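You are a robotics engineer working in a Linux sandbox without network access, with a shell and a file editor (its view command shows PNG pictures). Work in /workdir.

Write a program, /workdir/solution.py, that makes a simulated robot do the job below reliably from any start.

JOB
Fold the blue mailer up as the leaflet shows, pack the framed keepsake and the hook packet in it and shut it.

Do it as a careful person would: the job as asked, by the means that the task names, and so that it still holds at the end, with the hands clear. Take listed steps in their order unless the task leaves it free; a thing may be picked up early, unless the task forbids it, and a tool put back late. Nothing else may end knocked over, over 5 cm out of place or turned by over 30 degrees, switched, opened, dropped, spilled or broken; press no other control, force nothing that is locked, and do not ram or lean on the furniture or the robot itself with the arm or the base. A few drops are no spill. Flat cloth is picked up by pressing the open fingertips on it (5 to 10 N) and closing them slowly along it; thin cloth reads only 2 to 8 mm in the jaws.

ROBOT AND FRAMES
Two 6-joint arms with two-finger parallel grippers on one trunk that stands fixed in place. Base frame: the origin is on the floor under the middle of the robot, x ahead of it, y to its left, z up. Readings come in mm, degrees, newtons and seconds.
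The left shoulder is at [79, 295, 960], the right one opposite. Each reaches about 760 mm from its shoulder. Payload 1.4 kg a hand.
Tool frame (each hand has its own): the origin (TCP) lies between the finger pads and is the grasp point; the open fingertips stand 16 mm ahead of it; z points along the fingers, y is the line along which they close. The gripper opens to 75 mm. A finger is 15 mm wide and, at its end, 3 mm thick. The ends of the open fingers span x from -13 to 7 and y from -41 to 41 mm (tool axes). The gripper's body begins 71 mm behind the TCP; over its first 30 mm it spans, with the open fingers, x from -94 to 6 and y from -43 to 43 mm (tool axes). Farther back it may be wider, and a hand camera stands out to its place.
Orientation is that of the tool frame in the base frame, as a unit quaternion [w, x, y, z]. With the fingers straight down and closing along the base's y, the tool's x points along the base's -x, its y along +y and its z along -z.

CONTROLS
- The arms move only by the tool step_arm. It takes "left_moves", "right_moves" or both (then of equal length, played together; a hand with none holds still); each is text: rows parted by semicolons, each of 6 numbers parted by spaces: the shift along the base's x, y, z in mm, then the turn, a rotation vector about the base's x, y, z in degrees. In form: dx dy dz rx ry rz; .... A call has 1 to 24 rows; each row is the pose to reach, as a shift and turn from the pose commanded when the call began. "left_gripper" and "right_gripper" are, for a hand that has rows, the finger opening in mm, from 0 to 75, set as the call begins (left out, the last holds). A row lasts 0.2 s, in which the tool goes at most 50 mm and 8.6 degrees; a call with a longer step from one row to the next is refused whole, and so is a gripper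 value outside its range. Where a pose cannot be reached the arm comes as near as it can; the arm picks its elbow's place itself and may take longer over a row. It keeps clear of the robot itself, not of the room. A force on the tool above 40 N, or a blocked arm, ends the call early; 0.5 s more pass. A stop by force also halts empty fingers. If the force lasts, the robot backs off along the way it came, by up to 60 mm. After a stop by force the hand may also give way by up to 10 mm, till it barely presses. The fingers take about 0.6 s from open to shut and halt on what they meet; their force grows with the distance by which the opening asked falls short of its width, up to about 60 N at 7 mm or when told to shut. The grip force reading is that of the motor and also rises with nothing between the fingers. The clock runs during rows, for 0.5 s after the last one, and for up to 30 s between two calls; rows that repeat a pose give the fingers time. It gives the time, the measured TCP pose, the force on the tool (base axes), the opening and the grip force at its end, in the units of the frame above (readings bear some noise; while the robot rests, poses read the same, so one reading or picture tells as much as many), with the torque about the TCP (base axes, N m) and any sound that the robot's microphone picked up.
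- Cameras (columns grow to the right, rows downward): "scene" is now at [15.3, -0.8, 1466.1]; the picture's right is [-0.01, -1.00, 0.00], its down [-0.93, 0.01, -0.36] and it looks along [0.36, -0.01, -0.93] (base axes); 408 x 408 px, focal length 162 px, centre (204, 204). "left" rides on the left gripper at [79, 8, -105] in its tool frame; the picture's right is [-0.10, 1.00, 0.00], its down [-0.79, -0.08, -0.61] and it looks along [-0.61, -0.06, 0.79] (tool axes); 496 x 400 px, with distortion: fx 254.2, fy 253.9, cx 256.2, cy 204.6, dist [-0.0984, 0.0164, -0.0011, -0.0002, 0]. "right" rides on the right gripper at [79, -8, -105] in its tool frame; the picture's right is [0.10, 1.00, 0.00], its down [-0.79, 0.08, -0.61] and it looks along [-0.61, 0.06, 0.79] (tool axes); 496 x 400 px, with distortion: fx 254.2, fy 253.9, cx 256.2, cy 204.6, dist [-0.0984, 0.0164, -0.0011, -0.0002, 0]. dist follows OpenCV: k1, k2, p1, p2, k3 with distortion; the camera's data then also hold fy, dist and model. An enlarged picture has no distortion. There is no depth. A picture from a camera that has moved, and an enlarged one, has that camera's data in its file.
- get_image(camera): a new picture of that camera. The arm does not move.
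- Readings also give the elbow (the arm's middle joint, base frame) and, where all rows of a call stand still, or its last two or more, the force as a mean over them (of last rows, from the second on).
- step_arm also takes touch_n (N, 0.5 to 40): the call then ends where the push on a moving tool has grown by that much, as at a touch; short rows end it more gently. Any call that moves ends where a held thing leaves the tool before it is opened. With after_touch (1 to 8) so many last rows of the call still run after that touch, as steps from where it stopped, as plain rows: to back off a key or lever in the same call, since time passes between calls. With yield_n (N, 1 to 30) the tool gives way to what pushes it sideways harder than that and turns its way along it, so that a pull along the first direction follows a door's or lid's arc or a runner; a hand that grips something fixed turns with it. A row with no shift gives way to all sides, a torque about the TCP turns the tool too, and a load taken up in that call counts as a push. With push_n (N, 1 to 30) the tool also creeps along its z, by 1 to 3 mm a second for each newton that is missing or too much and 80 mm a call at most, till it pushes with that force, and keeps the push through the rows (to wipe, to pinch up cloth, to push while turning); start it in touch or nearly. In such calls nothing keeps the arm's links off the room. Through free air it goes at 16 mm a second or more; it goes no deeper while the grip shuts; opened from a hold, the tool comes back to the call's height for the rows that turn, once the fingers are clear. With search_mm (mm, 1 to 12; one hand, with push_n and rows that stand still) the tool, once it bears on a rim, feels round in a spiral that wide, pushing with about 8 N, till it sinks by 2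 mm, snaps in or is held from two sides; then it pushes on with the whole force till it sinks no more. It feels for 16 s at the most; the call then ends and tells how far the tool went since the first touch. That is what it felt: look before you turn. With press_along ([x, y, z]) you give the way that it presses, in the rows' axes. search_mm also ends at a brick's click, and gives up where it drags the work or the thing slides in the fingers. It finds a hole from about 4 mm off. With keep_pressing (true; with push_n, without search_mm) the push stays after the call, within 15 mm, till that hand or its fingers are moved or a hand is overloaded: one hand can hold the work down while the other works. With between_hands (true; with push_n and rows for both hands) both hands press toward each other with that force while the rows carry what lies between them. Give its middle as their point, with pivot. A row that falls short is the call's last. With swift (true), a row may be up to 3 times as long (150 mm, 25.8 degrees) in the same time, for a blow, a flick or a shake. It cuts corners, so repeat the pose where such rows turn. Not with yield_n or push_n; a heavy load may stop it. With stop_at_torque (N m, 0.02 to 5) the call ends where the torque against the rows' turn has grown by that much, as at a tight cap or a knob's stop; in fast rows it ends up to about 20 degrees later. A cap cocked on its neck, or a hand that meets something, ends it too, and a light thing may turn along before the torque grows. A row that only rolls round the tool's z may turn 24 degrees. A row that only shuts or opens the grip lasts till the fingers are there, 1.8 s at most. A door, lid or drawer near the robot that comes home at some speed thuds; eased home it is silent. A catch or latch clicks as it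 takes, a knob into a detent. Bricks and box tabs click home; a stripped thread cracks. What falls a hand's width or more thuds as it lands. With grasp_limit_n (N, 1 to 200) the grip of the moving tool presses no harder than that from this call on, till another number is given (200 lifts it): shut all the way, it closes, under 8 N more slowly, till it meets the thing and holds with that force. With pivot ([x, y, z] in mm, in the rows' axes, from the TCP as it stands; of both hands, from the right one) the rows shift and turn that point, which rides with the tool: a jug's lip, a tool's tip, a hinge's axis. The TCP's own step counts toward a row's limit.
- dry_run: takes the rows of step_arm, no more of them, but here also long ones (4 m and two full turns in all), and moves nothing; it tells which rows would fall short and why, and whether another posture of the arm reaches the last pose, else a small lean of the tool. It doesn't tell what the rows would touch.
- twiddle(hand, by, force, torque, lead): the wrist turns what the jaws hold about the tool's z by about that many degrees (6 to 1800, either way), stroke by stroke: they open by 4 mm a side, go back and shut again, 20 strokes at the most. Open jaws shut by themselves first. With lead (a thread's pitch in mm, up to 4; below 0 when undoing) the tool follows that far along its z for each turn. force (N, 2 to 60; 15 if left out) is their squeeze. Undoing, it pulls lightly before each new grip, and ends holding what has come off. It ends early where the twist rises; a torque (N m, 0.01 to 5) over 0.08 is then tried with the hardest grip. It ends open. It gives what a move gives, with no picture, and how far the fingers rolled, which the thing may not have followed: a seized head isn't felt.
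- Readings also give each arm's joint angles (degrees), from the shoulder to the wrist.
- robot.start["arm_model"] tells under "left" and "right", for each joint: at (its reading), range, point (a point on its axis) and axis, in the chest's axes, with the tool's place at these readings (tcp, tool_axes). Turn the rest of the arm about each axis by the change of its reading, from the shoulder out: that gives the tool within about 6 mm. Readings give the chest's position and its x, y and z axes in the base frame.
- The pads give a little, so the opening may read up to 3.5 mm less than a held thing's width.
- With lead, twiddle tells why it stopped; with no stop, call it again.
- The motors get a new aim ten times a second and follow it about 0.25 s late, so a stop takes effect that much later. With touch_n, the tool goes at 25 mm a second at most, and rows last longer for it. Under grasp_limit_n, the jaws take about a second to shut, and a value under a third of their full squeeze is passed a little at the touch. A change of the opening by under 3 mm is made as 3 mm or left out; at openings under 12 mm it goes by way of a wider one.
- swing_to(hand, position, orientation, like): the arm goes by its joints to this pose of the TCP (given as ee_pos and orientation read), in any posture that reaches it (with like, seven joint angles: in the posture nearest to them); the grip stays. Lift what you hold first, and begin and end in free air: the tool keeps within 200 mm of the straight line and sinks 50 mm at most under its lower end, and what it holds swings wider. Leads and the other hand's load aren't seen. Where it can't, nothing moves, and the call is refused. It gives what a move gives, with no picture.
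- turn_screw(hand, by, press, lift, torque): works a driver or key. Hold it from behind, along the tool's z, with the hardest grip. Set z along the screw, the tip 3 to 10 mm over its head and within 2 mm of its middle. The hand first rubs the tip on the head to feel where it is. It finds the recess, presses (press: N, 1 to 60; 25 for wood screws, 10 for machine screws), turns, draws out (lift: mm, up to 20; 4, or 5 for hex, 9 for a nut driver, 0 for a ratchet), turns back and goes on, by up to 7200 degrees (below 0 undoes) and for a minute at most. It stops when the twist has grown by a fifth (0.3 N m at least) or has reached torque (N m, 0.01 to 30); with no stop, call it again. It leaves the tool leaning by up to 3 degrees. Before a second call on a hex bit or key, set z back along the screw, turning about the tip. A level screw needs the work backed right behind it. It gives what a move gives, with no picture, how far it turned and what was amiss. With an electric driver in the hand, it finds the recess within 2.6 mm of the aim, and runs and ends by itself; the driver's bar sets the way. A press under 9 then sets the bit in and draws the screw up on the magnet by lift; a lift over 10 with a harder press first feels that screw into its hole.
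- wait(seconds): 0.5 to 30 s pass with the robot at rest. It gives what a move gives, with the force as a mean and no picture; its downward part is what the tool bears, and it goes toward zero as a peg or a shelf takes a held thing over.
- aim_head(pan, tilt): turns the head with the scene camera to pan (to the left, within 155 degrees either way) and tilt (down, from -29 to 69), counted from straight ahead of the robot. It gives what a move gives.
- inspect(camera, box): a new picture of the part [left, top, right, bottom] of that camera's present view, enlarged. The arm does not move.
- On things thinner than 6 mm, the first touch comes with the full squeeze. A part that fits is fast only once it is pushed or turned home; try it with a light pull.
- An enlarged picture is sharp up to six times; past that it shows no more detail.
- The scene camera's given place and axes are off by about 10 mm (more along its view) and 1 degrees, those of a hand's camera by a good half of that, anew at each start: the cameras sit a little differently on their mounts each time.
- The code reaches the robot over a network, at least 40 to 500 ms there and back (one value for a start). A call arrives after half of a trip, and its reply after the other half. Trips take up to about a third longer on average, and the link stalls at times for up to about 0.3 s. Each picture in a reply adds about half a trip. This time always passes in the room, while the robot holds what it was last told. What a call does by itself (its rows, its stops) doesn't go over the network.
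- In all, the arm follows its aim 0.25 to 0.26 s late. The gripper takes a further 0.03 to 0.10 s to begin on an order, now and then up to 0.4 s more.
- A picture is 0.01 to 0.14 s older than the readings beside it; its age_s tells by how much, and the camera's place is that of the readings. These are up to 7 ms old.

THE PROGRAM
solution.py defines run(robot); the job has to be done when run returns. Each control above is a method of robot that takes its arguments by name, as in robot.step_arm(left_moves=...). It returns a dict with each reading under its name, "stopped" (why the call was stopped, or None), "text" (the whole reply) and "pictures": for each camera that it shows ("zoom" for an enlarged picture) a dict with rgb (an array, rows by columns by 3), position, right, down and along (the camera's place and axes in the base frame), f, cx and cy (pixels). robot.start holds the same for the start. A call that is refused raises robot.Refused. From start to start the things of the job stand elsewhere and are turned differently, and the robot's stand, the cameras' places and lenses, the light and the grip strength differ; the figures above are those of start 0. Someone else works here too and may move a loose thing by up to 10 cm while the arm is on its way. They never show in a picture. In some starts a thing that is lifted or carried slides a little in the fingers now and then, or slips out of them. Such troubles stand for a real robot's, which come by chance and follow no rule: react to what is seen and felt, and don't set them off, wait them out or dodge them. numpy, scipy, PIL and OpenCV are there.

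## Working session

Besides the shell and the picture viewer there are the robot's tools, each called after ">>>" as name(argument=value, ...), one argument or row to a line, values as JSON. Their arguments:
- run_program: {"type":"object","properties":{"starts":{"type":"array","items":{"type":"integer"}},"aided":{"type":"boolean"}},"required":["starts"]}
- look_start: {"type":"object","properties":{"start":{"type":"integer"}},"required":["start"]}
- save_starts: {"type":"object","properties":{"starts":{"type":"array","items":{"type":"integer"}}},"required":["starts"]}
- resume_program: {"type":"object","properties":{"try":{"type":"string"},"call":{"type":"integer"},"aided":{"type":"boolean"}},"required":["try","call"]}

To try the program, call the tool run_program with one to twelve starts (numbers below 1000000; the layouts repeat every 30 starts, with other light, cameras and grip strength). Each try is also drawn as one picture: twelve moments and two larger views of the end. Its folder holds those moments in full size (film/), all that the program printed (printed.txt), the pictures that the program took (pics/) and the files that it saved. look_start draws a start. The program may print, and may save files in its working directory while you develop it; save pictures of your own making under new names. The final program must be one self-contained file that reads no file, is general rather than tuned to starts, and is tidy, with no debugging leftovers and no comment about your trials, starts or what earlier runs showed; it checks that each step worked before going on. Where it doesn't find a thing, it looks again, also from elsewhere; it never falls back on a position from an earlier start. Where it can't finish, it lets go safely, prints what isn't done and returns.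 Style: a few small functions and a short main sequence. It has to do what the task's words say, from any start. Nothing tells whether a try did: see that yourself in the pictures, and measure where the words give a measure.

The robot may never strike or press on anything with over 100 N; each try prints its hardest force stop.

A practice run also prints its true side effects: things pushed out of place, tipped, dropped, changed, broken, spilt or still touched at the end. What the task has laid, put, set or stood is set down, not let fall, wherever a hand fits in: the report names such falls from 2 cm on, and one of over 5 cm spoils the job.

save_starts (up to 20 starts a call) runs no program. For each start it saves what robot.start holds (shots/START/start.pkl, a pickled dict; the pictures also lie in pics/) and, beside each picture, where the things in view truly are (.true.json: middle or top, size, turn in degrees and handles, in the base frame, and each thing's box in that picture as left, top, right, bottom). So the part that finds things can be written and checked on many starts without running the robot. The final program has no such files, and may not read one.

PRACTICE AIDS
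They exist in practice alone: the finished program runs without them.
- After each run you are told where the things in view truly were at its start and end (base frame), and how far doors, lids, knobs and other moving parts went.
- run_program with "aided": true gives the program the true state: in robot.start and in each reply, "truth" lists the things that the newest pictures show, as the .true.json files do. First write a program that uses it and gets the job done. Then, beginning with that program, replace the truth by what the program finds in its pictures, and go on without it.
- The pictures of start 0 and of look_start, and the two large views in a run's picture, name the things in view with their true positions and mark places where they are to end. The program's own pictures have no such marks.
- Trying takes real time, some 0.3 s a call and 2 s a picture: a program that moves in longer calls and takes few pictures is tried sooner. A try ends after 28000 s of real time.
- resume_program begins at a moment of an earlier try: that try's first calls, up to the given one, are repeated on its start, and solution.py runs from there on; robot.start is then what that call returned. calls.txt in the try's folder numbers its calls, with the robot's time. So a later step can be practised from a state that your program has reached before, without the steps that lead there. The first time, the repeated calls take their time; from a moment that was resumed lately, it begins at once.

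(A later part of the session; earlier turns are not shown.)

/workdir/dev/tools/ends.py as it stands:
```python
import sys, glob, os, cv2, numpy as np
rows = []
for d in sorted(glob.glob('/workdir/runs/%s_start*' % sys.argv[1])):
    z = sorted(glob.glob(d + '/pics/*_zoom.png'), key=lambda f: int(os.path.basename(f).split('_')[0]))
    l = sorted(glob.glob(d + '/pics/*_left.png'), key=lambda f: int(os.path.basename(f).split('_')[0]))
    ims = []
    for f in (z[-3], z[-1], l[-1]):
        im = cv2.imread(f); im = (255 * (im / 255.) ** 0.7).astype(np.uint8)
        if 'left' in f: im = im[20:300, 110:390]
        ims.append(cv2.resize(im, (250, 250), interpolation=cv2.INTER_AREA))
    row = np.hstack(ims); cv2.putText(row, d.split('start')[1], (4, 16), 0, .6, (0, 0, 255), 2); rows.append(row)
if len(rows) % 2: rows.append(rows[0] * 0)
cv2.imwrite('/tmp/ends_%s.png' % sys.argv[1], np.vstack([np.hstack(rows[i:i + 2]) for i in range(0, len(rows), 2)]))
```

View /tmp/ends_093.png

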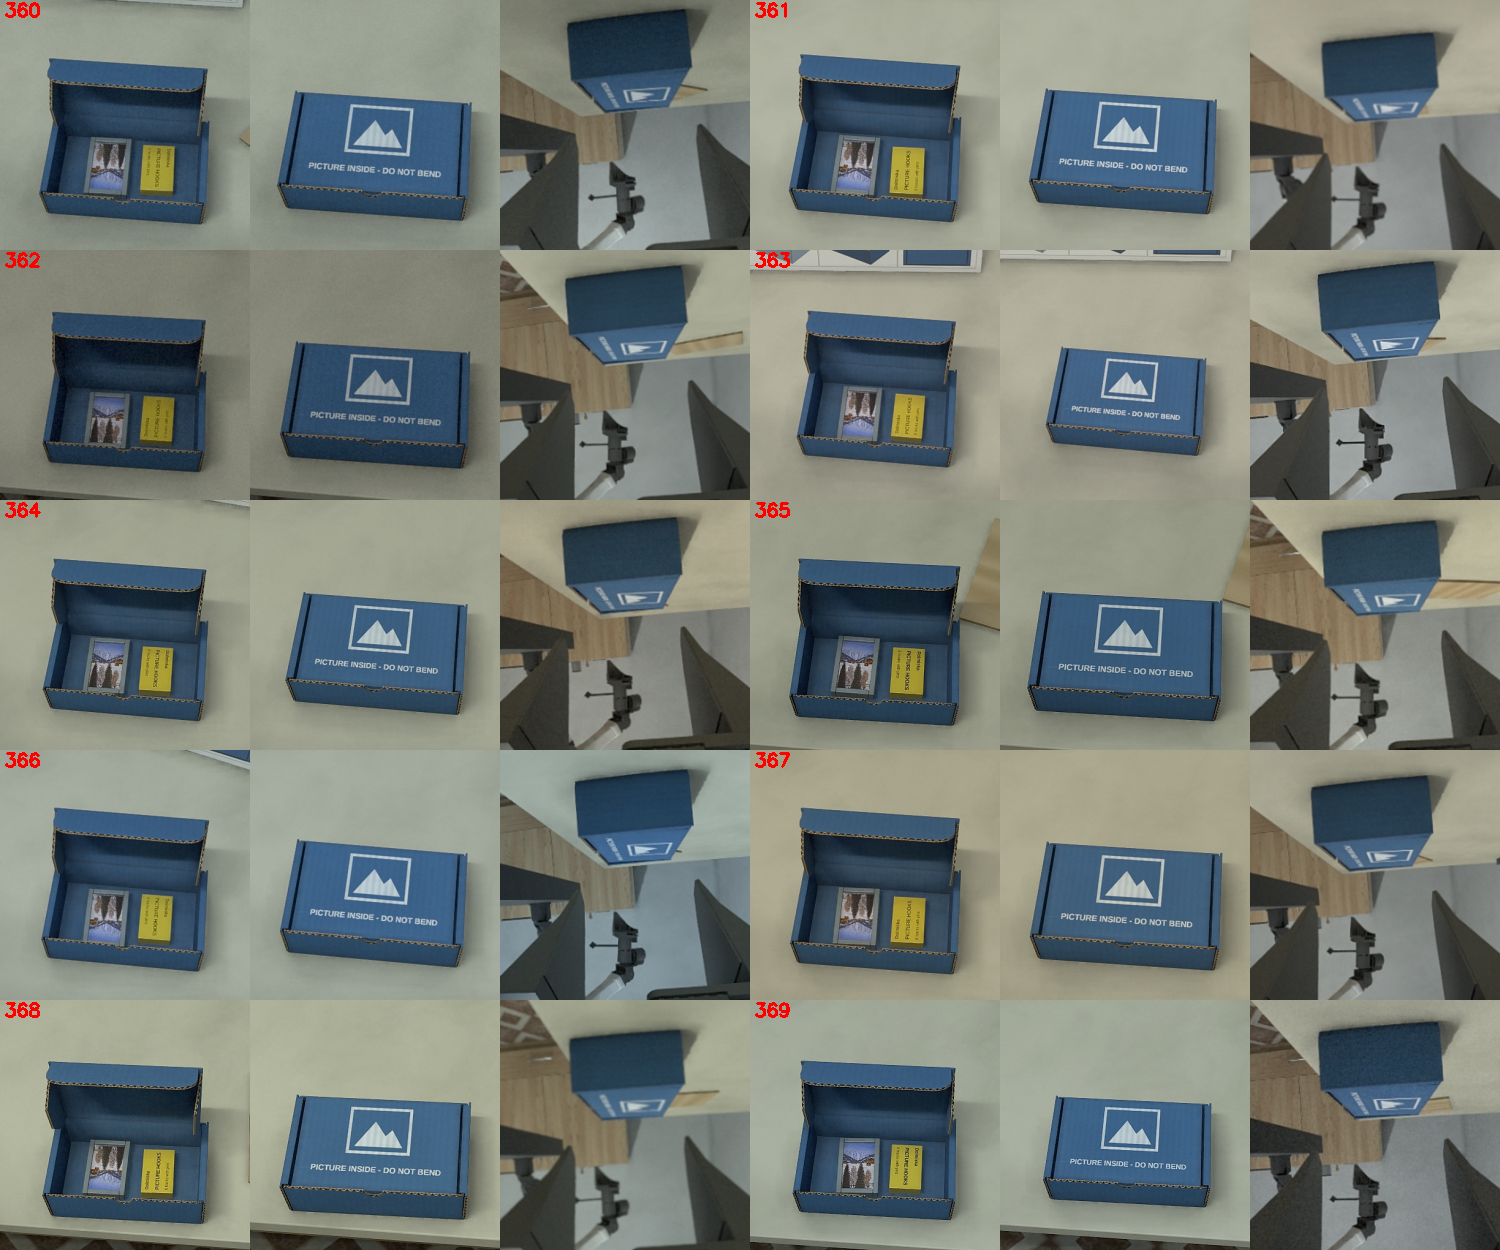

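>>> run_program(
  starts=[370,371,372,373,374,375,376,377,378,379],
)

```text
start 370: the program ran to its end; ended at 1464 s after 601 calls; force stops 1, the hardest at 40 N; side effects: none; picture: runs/094_start370/film.png
truly, at the start (base frame, mm): blue mailer middle [389.0, 60.0, 741.0], turned -93.0 degrees; framed keepsake middle [585.0, -194.0, 754.0], turned -82.0 degrees; blue mailer inside top [393.0, 60.0, 743.0], turned -93.0 degrees; hook packet middle [480.0, -201.0, 754.0], turned -91.0 degrees; blue mailer left inner wall middle [401.0, 261.0, 741.0], turned to 0.0 degrees (shut 90.0, open 0.0); blue mailer left wall top middle [399.0, 228.0, 741.0], turned to 0.0 degrees (shut 90.0, open 0.0); blue mailer left front ear middle [306.0, 193.0, 741.0], turned to -0.0 degrees (shut 90.0, open 0.0); blue mailer left outer wall middle [397.0, 194.0, 741.0], turned to 0.0 degrees (shut 90.0, open 0.0); blue mailer left back ear middle [487.0, 182.0, 741.0], turned to 0.0 degrees (shut 90.0, open 0.0); blue mailer right inner wall middle [377.0, -141.0, 741.0], turned to 0.0 degrees (shut 90.0, open 0.0)
truly, at the end (base frame, mm): blue mailer left wall top middle [398.0, 169.0, 803.0], turned to 89.2 degrees (shut 90.0, open 0.0); blue mailer left outer wall middle [398.0, 172.0, 772.0], turned to 89.5 degrees (shut 90.0, open 0.0); blue mailer left inner wall middle [398.0, 165.0, 773.0], turned to 90.1 degrees (shut 90.0, open 0.0); blue mailer left lid wing middle [399.0, 158.0, 778.0], turned to 95.6 degrees (shut 90.0, open 0.0); goods board middle [543.0, -196.0, 743.0], turned -88.0 degrees
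truly, parts that move: blue mailer left inner wall turns from 90 (shut) to 0 (open) degrees: 0 at the start, 0 to 110.5 on the way, 90.1 at the end; blue mailer left wall top turns from 90 (shut) to 0 (open) degrees: 0 at the start, 0 to 99.6 on the way, 89.2 at the end; blue mailer left front ear turns from 90 (shut) to 0 (open) degrees: -0 at the start, -26.3 to 148.2 on the way, 89.5 at the end; blue mailer left outer wall turns from 90 (shut) to 0 (open) degrees: 0 at the start, 0 to 90.4 on the way, 89.5 at the end; blue mailer left back ear turns from 90 (shut) to 0 (open) degrees: 0 at the start, -7 to 146.1 on the way, 89.5 at the end; blue mailer right inner wall turns from 90 (shut) to 0 (open) degrees: 0 at the start, 0 to 112.7 on the way, 89.8 at the end; blue mailer right wall top turns from 90 (shut) to 0 (open) degrees: 0 at the start, 0 to 98.4 on the way, 89.6 at the end; blue mailer left lid wing turns from 90 (shut) to 0 (open) degrees: 0 at the start, 0 to 161.7 on the way, 95.6 at the end

start 371: the program ran to its end; ended at 1511 s after 655 calls; force stops 0; side effects: none; picture: runs/094_start371/film.png
truly, at the start (base frame, mm): blue mailer middle [321.0, 7.0, 741.0], turned -100.0 degrees; framed keepsake middle [424.0, -310.0, 754.0], turned -73.0 degrees; blue mailer inside top [324.0, 6.0, 743.0], turned -100.0 degrees; hook packet middle [322.0, -334.0, 754.0], turned -82.0 degrees; blue mailer front wall middle [230.0, 23.0, 741.0], turned to 0.0 degrees (shut 90.0, open 0.0); blue mailer right front ear middle [209.0, -103.0, 741.0], turned to -0.0 degrees (shut 90.0, open 0.0); blue mailer right outer wall middle [298.0, -125.0, 741.0], turned to 0.0 degrees (shut 90.0, open 0.0); blue mailer right wall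 top middle [292.0, -158.0, 741.0], turned to 0.0 degrees (shut 90.0, open 0.0); blue mailer back wall middle [411.0, -9.0, 741.0], turned to -0.0 degrees (shut 90.0, open 0.0); blue mailer left front ear middle [253.0, 148.0, 741.0], turned to -0.0 degrees (shut 90.0, open 0.0); blue mailer right back ear middle [388.0, -134.0, 741.0], turned to 0.0 degrees (shut 90.0, open 0.0); blue mailer right inner wall middle [286.0, -191.0, 741.0], turned to 0.0 degrees (shut 90.0, open 0.0); blue mailer left outer wall middle [344.0, 139.0, 741.0], turned to 0.0 degrees (shut 90.0, open 0.0); goods board middle [381.0, -320.0, 743.0], turned -77.0 degrees; blue mailer left wall top middle [349.0, 173.0, 741.0], turned to 0.0 degrees (shut 90.0, open 0.0); blue mailer left back ear middle [432.0, 117.0, 741.0], turned to 0.0 degrees (shut 90.0, open 0.0)
truly, at the end (base frame, mm): goods board middle [381.0, -320.0, 743.0], turned -77.0 degrees; blue mailer left wall top middle [401.0, 166.0, 802.0], turned to 91.2 degrees (shut 90.0, open 0.0); blue mailer left outer wall middle [400.0, 170.0, 772.0], turned to 89.6 degrees (shut 90.0, open 0.0); blue mailer left inner wall middle [401.0, 163.0, 772.0], turned to 88.1 degrees (shut 90.0, open 0.0); blue mailer left lid wing middle [402.0, 156.0, 778.0], turned to 95.3 degrees (shut 90.0, open 0.0)
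truly, parts that move: blue mailer front wall turns from 90 (shut) to 0 (open) degrees: 0 at the start, 0 to 146.8 on the way, 89.4 at the end; blue mailer right front ear turns from 90 (shut) to 0 (open) degrees: -0 at the start, -27.9 to 144.3 on the way, 89.5 at the end; blue mailer right outer wall turns from 90 (shut) to 0 (open) degrees: 0 at the start, 0 to 90.5 on the way, 89.5 at the end; blue mailer right wall top turns from 90 (shut) to 0 (open) degrees: 0 at the start, 0 to 98.7 on the way, 90.4 at the end; blue mailer back wall turns from 90 (shut) to 0 (open) degrees: -0 at the start, -0.2 to 144.3 on the way, 90.7 at the end; blue mailer left front ear turns from 90 (shut) to 0 (open) degrees: -0 at the start, -27.9 to 148.9 on the way, 89.5 at the end; blue mailer right back ear turns from 90 (shut) to 0 (open) degrees: 0 at the start, -16.8 to 149.9 on the way, 89.5 at the end; blue mailer right inner wall turns from 90 (shut) to 0 (open) degrees: 0 at the start, 0 to 110.7 on the way, 89 at the end

start 372: the program ran to its end; ended at 1649 s after 655 calls; force stops 0; side effects: none; picture: runs/094_start372/film.png
truly, at the start (base frame, mm): blue mailer middle [490.0, 264.0, 741.0], turned -101.0 degrees; framed keepsake middle [572.0, -207.0, 754.0], turned -129.0 degrees; blue mailer inside top [494.0, 263.0, 743.0], turned -101.0 degrees; hook packet middle [496.0, -135.0, 754.0], turned -138.0 degrees; blue mailer front wall middle [400.0, 280.0, 741.0], turned to 0.0 degrees (shut 90.0, open 0.0); blue mailer right front ear middle [377.0, 155.0, 741.0], turned to -0.0 degrees (shut 90.0, open 0.0); blue mailer right outer wall middle [465.0, 132.0, 741.0], turned to 0.0 degrees (shut 90.0, open 0.0); blue mailer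 right wall top middle [459.0, 99.0, 741.0], turned to 0.0 degrees (shut 90.0, open 0.0); blue mailer left front ear middle [424.0, 405.0, 741.0], turned to -0.0 degrees (shut 90.0, open 0.0); blue mailer right inner wall middle [453.0, 66.0, 741.0], turned to 0.0 degrees (shut 90.0, open 0.0); blue mailer left outer wall middle [514.0, 395.0, 741.0], turned to 0.0 degrees (shut 90.0, open 0.0); blue mailer back wall middle [580.0, 247.0, 741.0], turned to -0.0 degrees (shut 90.0, open 0.0); blue mailer right back ear middle [556.0, 122.0, 741.0], turned to 0.0 degrees (shut 90.0, open 0.0); blue mailer left wall top middle [521.0, 429.0, 741.0], turned to 0.0 degrees (shut 90.0, open 0.0); goods board middle [540.0, -176.0, 743.0], turned -133.0 degrees; blue mailer left inner wall middle [527.0, 461.0, 741.0], turned to 0.0 degrees (shut 90.0, open 0.0)
truly, at the end (base frame, mm): blue mailer middle [437.0, 80.0, 741.0], turned -88.0 degrees; blue mailer left wall top middle [434.0, 181.0, 802.0], turned to 91.3 degrees (shut 90.0, open 0.0); blue mailer left outer wall middle [434.0, 184.0, 772.0], turned to 89.6 degrees (shut 90.0, open 0.0); blue mailer left inner wall middle [434.0, 177.0, 772.0], turned to 88.1 degrees (shut 90.0, open 0.0); blue mailer left lid wing middle [435.0, 172.0, 778.0], turned to 89.9 degrees (shut 90.0, open 0.0); blue mailer front wall middle [375.0, 78.0, 772.0], turned to 89.4 degrees (shut 90.0, open 0.0); blue mailer tuck flap middle [379.0, 78.0, 771.0], turned to 88.2 degrees (shut 90.0, open 0.0); goods board middle [540.0, -176.0, 743.0], turned -134.0 degrees
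truly, parts that move: blue mailer front wall turns from 90 (shut) to 0 (open) degrees: 0 at the start, 0 to 143.5 on the way, 89.4 at the end; blue mailer right front ear turns from 90 (shut) to 0 (open) degrees: -0 at the start, -19.9 to 142 on the way, 89.5 at the end; blue mailer right outer wall turns from 90 (shut) to 0 (open) degrees: 0 at the start, -0.2 to 90.4 on the way, 89.5 at the end; blue mailer right wall top turns from 90 (shut) to 0 (open) degrees: 0 at the start, 0 to 98.4 on the way, 90.4 at the end; blue mailer left front ear turns from 90 (shut) to 0 (open) degrees: -0 at the start, -19.9 to 150.8 on the way, 89.5 at the end; blue mailer right inner wall turns from 90 (shut) to 0 (open) degrees: 0 at the start, 0 to 109.9 on the way, 88.9 at the end; blue mailer left outer wall turns from 90 (shut) to 0 (open) degrees: 0 at the start, 0 to 90.4 on the way, 89.6 at the end; blue mailer back wall turns from 90 (shut) to 0 (open) degrees: -0 at the start, -2 to 143.9 on the way, 90.7 at the end

start 373: the program ran to its end; ended at 1511 s after 611 calls; force stops 0; side effects: none; picture: runs/094_start373/film.png
truly, at the start (base frame, mm): blue mailer middle [402.0, 137.0, 741.0], turned -71.0 degrees; framed keepsake middle [450.0, -352.0, 754.0], turned -137.0 degrees; blue mailer inside top [406.0, 138.0, 743.0], turned -71.0 degrees; hook packet middle [385.0, -270.0, 754.0], turned -146.0 degrees; blue mailer front wall middle [316.0, 107.0, 741.0], turned to 0.0 degrees (shut 90.0, open 0.0); blue mailer right front ear middle [358.0, -13.0, 741.0], turned to -0.0 degrees (shut 90.0, open 0.0); blue mailer right outer wall middle [446.0, 10.0, 741.0], turned to 0.0 degrees (shut 90.0, open 0.0); goods board middle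 [422.0, -317.0, 743.0], turned -141.0 degrees; blue mailer left front ear middle [275.0, 228.0, 741.0], turned to -0.0 degrees (shut 90.0, open 0.0); blue mailer right wall top middle [457.0, -22.0, 741.0], turned to 0.0 degrees (shut 90.0, open 0.0); blue mailer right inner wall middle [468.0, -53.0, 741.0], turned to 0.0 degrees (shut 90.0, open 0.0); blue mailer left outer wall middle [359.0, 263.0, 741.0], turned to 0.0 degrees (shut 90.0, open 0.0); blue mailer back wall middle [490.0, 167.0, 741.0], turned to -0.0 degrees (shut 90.0, open 0.0); blue mailer right back ear middle [530.0, 46.0, 741.0], turned to 0.0 degrees (shut 90.0, open 0.0); blue mailer left wall top middle [348.0, 295.0, 741.0], turned to 0.0 degrees (shut 90.0, open 0.0); blue mailer left back ear middle [447.0, 287.0, 741.0], turned to 0.0 degrees (shut 90.0, open 0.0)
truly, at the end (base frame, mm): blue mailer middle [402.0, 66.0, 741.0], turned -89.0 degrees; goods board middle [422.0, -317.0, 743.0], turned -141.0 degrees; blue mailer left wall top middle [400.0, 166.0, 802.0], turned to 90.8 degrees (shut 90.0, open 0.0); blue mailer left outer wall middle [399.0, 170.0, 772.0], turned to 89.5 degrees (shut 90.0, open 0.0); blue mailer left inner wall middle [400.0, 163.0, 772.0], turned to 88.5 degrees (shut 90.0, open 0.0); blue mailer left lid wing middle [400.0, 157.0, 778.0], turned to 94.0 degrees (shut 90.0, open 0.0)
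truly, parts that move: blue mailer front wall turns from 90 (shut) to 0 (open) degrees: 0 at the start, 0 to 144.3 on the way, 89.4 at the end; blue mailer right front ear turns from 90 (shut) to 0 (open) degrees: -0 at the start, -22 to 142.6 on the way, 89.5 at the end; blue mailer right outer wall turns from 90 (shut) to 0 (open) degrees: 0 at the start, 0 to 90.5 on the way, 89.5 at the end; blue mailer left front ear turns from 90 (shut) to 0 (open) degrees: -0 at the start, -22 to 147.3 on the way, 89.5 at the end; blue mailer right wall top turns from 90 (shut) to 0 (open) degrees: 0 at the start, 0 to 98.3 on the way, 89.9 at the end; blue mailer right inner wall turns from 90 (shut) to 0 (open) degrees: 0 at the start, 0 to 110.7 on the way, 89.4 at the end; blue mailer left outer wall turns from 90 (shut) to 0 (open) degrees: 0 at the start, 0 to 90.4 on the way, 89.5 at the end; blue mailer back wall turns from 90 (shut) to 0 (open) degrees: -0 at the start, -0 to 144.5 on the way, 90.7 at the end

start 374: the program ran to its end; ended at 1417 s after 578 calls; force stops 0; side effects: none; picture: runs/094_start374/film.png
truly, at the start (base frame, mm): blue mailer middle [459.0, 122.0, 741.0], turned -127.0 degrees; framed keepsake middle [475.0, -233.0, 754.0], turned 18.0 degrees; blue mailer inside top [462.0, 120.0, 743.0], turned -127.0 degrees; hook packet middle [500.0, -335.0, 754.0], turned 9.0 degrees; blue mailer left front ear middle [463.0, 278.0, 741.0], turned to -0.0 degrees (shut 90.0, open 0.0); blue mailer front wall middle [385.0, 177.0, 741.0], turned to 0.0 degrees (shut 90.0, open 0.0); goods board middle [485.0, -276.0, 743.0], turned 14.0 degrees; blue mailer left outer wall middle [540.0, 229.0, 741.0], turned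 to 0.0 degrees (shut 90.0, open 0.0); blue mailer left wall top middle [560.0, 256.0, 741.0], turned to 0.0 degrees (shut 90.0, open 0.0); blue mailer left inner wall middle [580.0, 282.0, 741.0], turned to 0.0 degrees (shut 90.0, open 0.0)
truly, at the end (base frame, mm): goods board middle [485.0, -276.0, 743.0], turned 14.0 degrees; blue mailer left wall top middle [402.0, 165.0, 802.0], turned to 91.2 degrees (shut 90.0, open 0.0); blue mailer left outer wall middle [402.0, 168.0, 772.0], turned to 89.6 degrees (shut 90.0, open 0.0); blue mailer left inner wall middle [402.0, 161.0, 772.0], turned to 88.1 degrees (shut 90.0, open 0.0); blue mailer left lid wing middle [403.0, 155.0, 778.0], turned to 94.2 degrees (shut 90.0, open 0.0)
truly, parts that move: blue mailer left front ear turns from 90 (shut) to 0 (open) degrees: -0 at the start, -27.9 to 147.5 on the way, 89.5 at the end; blue mailer front wall turns from 90 (shut) to 0 (open) degrees: 0 at the start, 0 to 146.6 on the way, 89.5 at the end; blue mailer left outer wall turns from 90 (shut) to 0 (open) degrees: 0 at the start, 0 to 90.4 on the way, 89.6 at the end; blue mailer left wall top turns from 90 (shut) to 0 (open) degrees: 0 at the start, 0 to 99.7 on the way, 91.2 at the end; blue mailer left inner wall turns from 90 (shut) to 0 (open) degrees: 0 at the start, 0 to 108.6 on the way, 88.1 at the end; blue mailer left back ear turns from 90 (shut) to 0 (open) degrees: 0 at the start, -19 to 145.4 on the way, 89.5 at the end; blue mailer right front ear turns from 90 (shut) to 0 (open) degrees: -0 at the start, -27.9 to 143.5 on the way, 89.5 at the end; blue mailer back wall turns from 90 (shut) to 0 (open) degrees: -0 at the start, -0.1 to 144.3 on the way, 90.7 at the end

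start 375: the program ran to its end; ended at 1633 s after 641 calls; force stops 0; side effects: none; picture: runs/094_start375/film.png
truly, at the start (base frame, mm): blue mailer middle [454.0, 266.0, 741.0], turned -107.0 degrees; framed keepsake middle [494.0, -202.0, 754.0], turned 147.0 degrees; blue mailer inside top [458.0, 265.0, 743.0], turned -107.0 degrees; hook packet middle [558.0, -119.0, 754.0], turned 138.0 degrees; blue mailer front wall middle [367.0, 294.0, 741.0], turned to 0.0 degrees (shut 90.0, open 0.0); blue mailer right front ear middle [330.0, 172.0, 741.0], turned to -0.0 degrees (shut 90.0, open 0.0); blue mailer right outer wall middle [414.0, 139.0, 741.0], turned to 0.0 degrees (shut 90.0, open 0.0); blue mailer left front ear middle [406.0, 415.0, 741.0], turned to -0.0 degrees (shut 90.0, open 0.0); blue mailer right wall top middle [404.0, 106.0, 741.0], turned to 0.0 degrees (shut 90.0, open 0.0); blue mailer left outer wall middle [495.0, 394.0, 741.0], turned to 0.0 degrees (shut 90.0, open 0.0); blue mailer back wall middle [542.0, 239.0, 741.0], turned to -0.0 degrees (shut 90.0, open 0.0); blue mailer right inner wall middle [394.0, 74.0, 741.0], turned to 0.0 degrees (shut 90.0, open 0.0); blue mailer right back ear middle [503.0, 118.0, 741.0], turned to 0.0 degrees (shut 90.0, open 0.0); blue mailer left wall top middle [505.0, 427.0, 741.0], turned to 0.0 degrees (shut 90.0, open 0.0); blue mailer left back ear middle [579.0, 361.0, 741.0], turned to 0.0 degrees (shut 90.0, open 0.0); blue mailer left inner wall middle [515.0, 458.0, 741.0], turned to 0.0 degrees (shut 90.0, open 0.0)
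truly, at the end (base frame, mm): blue mailer left wall top middle [405.0, 162.0, 802.0], turned to 90.8 degrees (shut 90.0, open 0.0); blue mailer left outer wall middle [405.0, 166.0, 772.0], turned to 89.5 degrees (shut 90.0, open 0.0); blue mailer left inner wall middle [405.0, 159.0, 772.0], turned to 88.6 degrees (shut 90.0, open 0.0); blue mailer left lid wing middle [405.0, 153.0, 778.0], turned to 92.4 degrees (shut 90.0, open 0.0)
truly, parts that move: blue mailer front wall turns from 90 (shut) to 0 (open) degrees: 0 at the start, 0 to 149.5 on the way, 89.4 at the end; blue mailer right front ear turns from 90 (shut) to 0 (open) degrees: -0 at the start, -38.4 to 143 on the way, 89.5 at the end; blue mailer right outer wall turns from 90 (shut) to 0 (open) degrees: 0 at the start, 0 to 90.5 on the way, 89.5 at the end; blue mailer left front ear turns from 90 (shut) to 0 (open) degrees: -0 at the start, -38.4 to 148.3 on the way, 89.5 at the end; blue mailer right wall top turns from 90 (shut) to 0 (open) degrees: 0 at the start, 0 to 98.8 on the way, 90.8 at the end; blue mailer left outer wall turns from 90 (shut) to 0 (open) degrees: 0 at the start, 0 to 90.4 on the way, 89.5 at the end; blue mailer back wall turns from 90 (shut) to 0 (open) degrees: -0 at the start, -0.2 to 143.9 on the way, 90.7 at the end; blue mailer right inner wall turns from 90 (shut) to 0 (open) degrees: 0 at the start, 0 to 110.1 on the way, 88.5 at the end

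start 376: the program ran to its end; ended at 1485 s after 645 calls; force stops 0; side effects: none; picture: runs/094_start376/film.png
truly, at the start (base frame, mm): blue mailer middle [424.0, 219.0, 741.0], turned -85.0 degrees; framed keepsake middle [601.0, -134.0, 754.0], turned 19.0 degrees; blue mailer inside top [428.0, 220.0, 743.0], turned -85.0 degrees; hook packet middle [629.0, -235.0, 754.0], turned 10.0 degrees; blue mailer left inner wall middle [408.0, 420.0, 741.0], turned to 0.0 degrees (shut 90.0, open 0.0); blue mailer left wall top middle [411.0, 387.0, 741.0], turned to 0.0 degrees (shut 90.0, open 0.0); blue mailer left front ear middle [324.0, 339.0, 741.0], turned to -0.0 degrees (shut 90.0, open 0.0); blue mailer left outer wall middle [414.0, 353.0, 741.0], turned to 0.0 degrees (shut 90.0, open 0.0); blue mailer left back ear middle [505.0, 353.0, 741.0], turned to 0.0 degrees (shut 90.0, open 0.0); blue mailer front wall middle [333.0, 212.0, 741.0], turned to 0.0 degrees (shut 90.0, open 0.0); blue mailer left lid wing middle [598.0, 348.0, 741.0], turned to 0.0 degrees (shut 90.0, open 0.0); blue mailer back wall middle [516.0, 227.0, 741.0], turned to -0.0 degrees (shut 90.0, open 0.0)
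truly, at the end (base frame, mm): blue mailer left wall top middle [398.0, 165.0, 802.0], turned to 90.9 degrees (shut 90.0, open 0.0); blue mailer left outer wall middle [398.0, 168.0, 772.0], turned to 89.5 degrees (shut 90.0, open 0.0); blue mailer left inner wall middle [398.0, 161.0, 772.0], turned to 88.4 degrees (shut 90.0, open 0.0); blue mailer left lid wing middle [399.0, 155.0, 778.0], turned to 95.2 degrees (shut 90.0, open 0.0)
truly, parts that move: blue mailer left inner wall turns from 90 (shut) to 0 (open) degrees: 0 at the start, 0 to 108.5 on the way, 88.4 at the end; blue mailer left wall top turns from 90 (shut) to 0 (open) degrees: 0 at the start, 0 to 99.3 on the way, 90.9 at the end; blue mailer left front ear turns from 90 (shut) to 0 (open) degrees: -0 at the start, -25.3 to 146.5 on the way, 89.5 at the end; blue mailer left outer wall turns from 90 (shut) to 0 (open) degrees: 0 at the start, 0 to 90.4 on the way, 89.5 at the end; blue mailer left back ear turns from 90 (shut) to 0 (open) degrees: 0 at the start, -18.7 to 147.5 on the way, 89.5 at the end; blue mailer front wall turns from 90 (shut) to 0 (open) degrees: 0 at the start, 0 to 145.5 on the way, 89.3 at the end; blue mailer left lid wing turns from 90 (shut) to 0 (open) degrees: 0 at the start, 0 to 159.8 on the way, 95.2 at the end; blue mailer back wall turns from 90 (shut) to 0 (open) degrees: -0 at the start, -0.6 to 144.2 on the way, 90.7 at the end

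start 377: the program ran to its end; ended at 1492 s after 604 calls; force stops 1, the hardest at 40 N; side effects: none; picture: runs/094_start377/film.png
truly, at the start (base frame, mm): blue mailer middle [428.0, 74.0, 741.0], turned -120.0 degrees; framed keepsake middle [484.0, -241.0, 754.0], turned 23.0 degrees; blue mailer inside top [432.0, 72.0, 743.0], turned -120.0 degrees; hook packet middle [518.0, -340.0, 754.0], turned 14.0 degrees; blue mailer left front ear middle [413.0, 230.0, 741.0], turned to -0.0 degrees (shut 90.0, open 0.0); blue mailer left inner wall middle [529.0, 248.0, 741.0], turned to 0.0 degrees (shut 90.0, open 0.0); goods board middle [499.0, -283.0, 743.0], turned 19.0 degrees; blue mailer front wall middle [349.0, 120.0, 741.0], turned to 0.0 degrees (shut 90.0, open 0.0); blue mailer left outer wall middle [495.0, 190.0, 741.0], turned to 0.0 degrees (shut 90.0, open 0.0)
truly, at the end (base frame, mm): goods board middle [499.0, -283.0, 743.0], turned 19.0 degrees; blue mailer left wall top middle [408.0, 164.0, 802.0], turned to 91.4 degrees (shut 90.0, open 0.0); blue mailer left outer wall middle [408.0, 168.0, 772.0], turned to 89.6 degrees (shut 90.0, open 0.0); blue mailer left inner wall middle [409.0, 160.0, 772.0], turned to 87.9 degrees (shut 90.0, open 0.0); blue mailer left lid wing middle [409.0, 154.0, 778.0], turned to 94.3 degrees (shut 90.0, open 0.0)
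truly, parts that move: blue mailer left front ear turns from 90 (shut) to 0 (open) degrees: -0 at the start, -21.6 to 146.4 on the way, 89.5 at the end; blue mailer left inner wall turns from 90 (shut) to 0 (open) degrees: 0 at the start, 0 to 107.9 on the way, 87.9 at the end; blue mailer front wall turns from 90 (shut) to 0 (open) degrees: 0 at the start, 0 to 144.1 on the way, 89.4 at the end; blue mailer left outer wall turns from 90 (shut) to 0 (open) degrees: 0 at the start, 0 to 90.4 on the way, 89.6 at the end; blue mailer right inner wall turns from 90 (shut) to 0 (open) degrees: 0 at the start, 0 to 110.3 on the way, 89.6 at the end; blue mailer left back ear turns from 90 (shut) to 0 (open) degrees: 0 at the start, -18 to 148.6 on the way, 89.5 at the end; blue mailer back wall turns from 90 (shut) to 0 (open) degrees: -0 at the start, -0 to 143.9 on the way, 90.7 at the end; blue mailer left lid wing turns from 90 (shut) to 0 (open) degrees: 0 at the start, 0 to 157.8 on the way, 94.3 at the end

start 378: the program ran to its end; ended at 1578 s after 703 calls; force stops 0; side effects: none; picture: runs/094_start378/film.png
truly, at the start (base frame, mm): blue mailer middle [458.0, 157.0, 741.0], turned -68.0 degrees; framed keepsake middle [487.0, -176.0, 754.0], turned 114.0 degrees; blue mailer inside top [462.0, 158.0, 743.0], turned -68.0 degrees; hook packet middle [586.0, -139.0, 754.0], turned 105.0 degrees; blue mailer left front ear middle [326.0, 240.0, 741.0], turned to -0.0 degrees (shut 90.0, open 0.0); blue mailer front wall middle [373.0, 122.0, 741.0], turned to 0.0 degrees (shut 90.0, open 0.0); blue mailer left outer wall middle [407.0, 281.0, 741.0], turned to 0.0 degrees (shut 90.0, open 0.0); blue mailer left wall top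 middle [394.0, 312.0, 741.0], turned to 0.0 degrees (shut 90.0, open 0.0); blue mailer left inner wall middle [382.0, 343.0, 741.0], turned to 0.0 degrees (shut 90.0, open 0.0); blue mailer right front ear middle [422.0, 5.0, 741.0], turned to -0.0 degrees (shut 90.0, open 0.0); blue mailer left back ear middle [494.0, 309.0, 741.0], turned to 0.0 degrees (shut 90.0, open 0.0); blue mailer back wall middle [543.0, 192.0, 741.0], turned to -0.0 degrees (shut 90.0, open 0.0); blue mailer right outer wall middle [509.0, 33.0, 741.0], turned to 0.0 degrees (shut 90.0, open 0.0); blue mailer right wall top middle [522.0, 1.0, 741.0], turned to 0.0 degrees (shut 90.0, open 0.0); blue mailer right inner wall middle [534.0, -29.0, 741.0], turned to 0.0 degrees (shut 90.0, open 0.0); blue mailer right back ear middle [590.0, 73.0, 741.0], turned to 0.0 degrees (shut 90.0, open 0.0)
truly, at the end (base frame, mm): blue mailer left wall top middle [406.0, 159.0, 802.0], turned to 91.6 degrees (shut 90.0, open 0.0); blue mailer left outer wall middle [406.0, 162.0, 772.0], turned to 89.6 degrees (shut 90.0, open 0.0); blue mailer left inner wall middle [406.0, 155.0, 772.0], turned to 87.7 degrees (shut 90.0, open 0.0); blue mailer left lid wing middle [407.0, 149.0, 778.0], turned to 92.8 degrees (shut 90.0, open 0.0)
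truly, parts that move: blue mailer left front ear turns from 90 (shut) to 0 (open) degrees: -0 at the start, -23.3 to 145.7 on the way, 89.5 at the end; blue mailer front wall turns from 90 (shut) to 0 (open) degrees: 0 at the start, 0 to 144.7 on the way, 89.4 at the end; blue mailer left outer wall turns from 90 (shut) to 0 (open) degrees: 0 at the start, 0 to 90.4 on the way, 89.6 at the end; blue mailer left wall top turns from 90 (shut) to 0 (open) degrees: 0 at the start, 0 to 99.7 on the way, 91.6 at the end; blue mailer left inner wall turns from 90 (shut) to 0 (open) degrees: 0 at the start, 0 to 108.3 on the way, 87.7 at the end; blue mailer right front ear turns from 90 (shut) to 0 (open) degrees: -0 at the start, -23.3 to 145.3 on the way, 89.5 at the end; blue mailer left back ear turns from 90 (shut) to 0 (open) degrees: 0 at the start, -7.5 to 145.9 on the way, 89.5 at the end; blue mailer back wall turns from 90 (shut) to 0 (open) degrees: -0 at the start, -1.4 to 144.2 on the way, 90.7 at the end
Trying again: the hook packet slipped out of the fingers

start 379: the program ran to its end; ended at 1403 s after 628 calls; force stops 0; side effects: none; picture: runs/094_start379/film.png
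truly, at the start (base frame, mm): blue mailer middle [424.0, 221.0, 741.0], turned -102.0 degrees; framed keepsake middle [529.0, -169.0, 754.0], turned -71.0 degrees; blue mailer inside top [428.0, 220.0, 743.0], turned -102.0 degrees; hook packet middle [428.0, -197.0, 754.0], turned -80.0 degrees; blue mailer right front ear middle [308.0, 116.0, 741.0], turned to -0.0 degrees (shut 90.0, open 0.0); blue mailer front wall middle [334.0, 240.0, 741.0], turned to 0.0 degrees (shut 90.0, open 0.0); blue mailer right outer wall middle [395.0, 90.0, 741.0], turned to 0.0 degrees (shut 90.0, open 0.0); blue mailer right wall top middle [388.0, 57.0, 741.0], turned to 0.0 degrees (shut 90.0, open 0.0); blue mailer right inner wall middle [381.0, 24.0, 741.0], turned to 0.0 degrees (shut 90.0, open 0.0); blue mailer right back ear middle [485.0, 77.0, 741.0], turned to 0.0 degrees (shut 90.0, open 0.0); blue mailer left front ear middle [362.0, 365.0, 741.0], turned to -0.0 degrees (shut 90.0, open 0.0); blue mailer back wall middle [514.0, 201.0, 741.0], turned to -0.0 degrees (shut 90.0, open 0.0); blue mailer left outer wall middle [452.0, 352.0, 741.0], turned to 0.0 degrees (shut 90.0, open 0.0); blue mailer left wall top middle [459.0, 385.0, 741.0], turned to 0.0 degrees (shut 90.0, open 0.0); blue mailer right lid wing middle [579.0, 70.0, 741.0], turned to 0.0 degrees (shut 90.0, open 0.0); blue mailer left back ear middle [539.0, 326.0, 741.0], turned to 0.0 degrees (shut 90.0, open 0.0)
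truly, at the end (base frame, mm): blue mailer left wall top middle [410.0, 159.0, 802.0], turned to 92.7 degrees (shut 90.0, open 0.0); blue mailer left outer wall middle [410.0, 162.0, 772.0], turned to 89.6 degrees (shut 90.0, open 0.0); blue mailer left inner wall middle [410.0, 155.0, 772.0], turned to 86.6 degrees (shut 90.0, open 0.0); blue mailer left lid wing middle [410.0, 150.0, 778.0], turned to 90.9 degrees (shut 90.0, open 0.0); goods board middle [486.0, -181.0, 743.0], turned -75.0 degrees
truly, parts that move: blue mailer right front ear turns from 90 (shut) to 0 (open) degrees: -0 at the start, -22.5 to 142.6 on the way, 89.5 at the end; blue mailer front wall turns from 90 (shut) to 0 (open) degrees: 0 at the start, 0 to 144.5 on the way, 89.4 at the end; blue mailer right outer wall turns from 90 (shut) to 0 (open) degrees: 0 at the start, 0 to 90.5 on the way, 89.5 at the end; blue mailer right wall top turns from 90 (shut) to 0 (open) degrees: 0 at the start, 0 to 98.2 on the way, 89.2 at the end; blue mailer right inner wall turns from 90 (shut) to 0 (open) degrees: 0 at the start, 0 to 109.9 on the way, 90.1 at the end; blue mailer right back ear turns from 90 (shut) to 0 (open) degrees: 0 at the start, -16.8 to 152.5 on the way, 89.5 at the end; blue mailer left front ear turns from 90 (shut) to 0 (open) degrees: -0 at the start, -22.5 to 147.5 on the way, 89.5 at the end; blue mailer back wall turns from 90 (shut) to 0 (open) degrees: -0 at the start, -0.1 to 143.8 on the way, 90.7 at the end
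```

```bash
cd /workdir/dev; for d in ../runs/094_*; do echo "$d: $(cat $d/printed.txt | tr '\n' '|')"; done; python3 tools/ends.py 094; md5sum ../solution.py bak/final_d.py; grep -n "print(" ../solution.py
```

```text
../runs/094_start370: 
../runs/094_start371: 
../runs/094_start372: 
../runs/094_start373: 
../runs/094_start374: 
../runs/094_start375: 
../runs/094_start376: 
../runs/094_start377: 
../runs/094_start378: Trying again: the hook packet slipped out of the fingers|
../runs/094_start379: 
e899b181939246516b45477d0427dbe8  ../solution.py
e899b181939246516b45477d0427dbe8  bak/final_d.py
1625:            print('Trying again:', mishap)
1640:            print('Trying again:', mishap)
1737:        print('The job is not done; it failed at:', reason)
```

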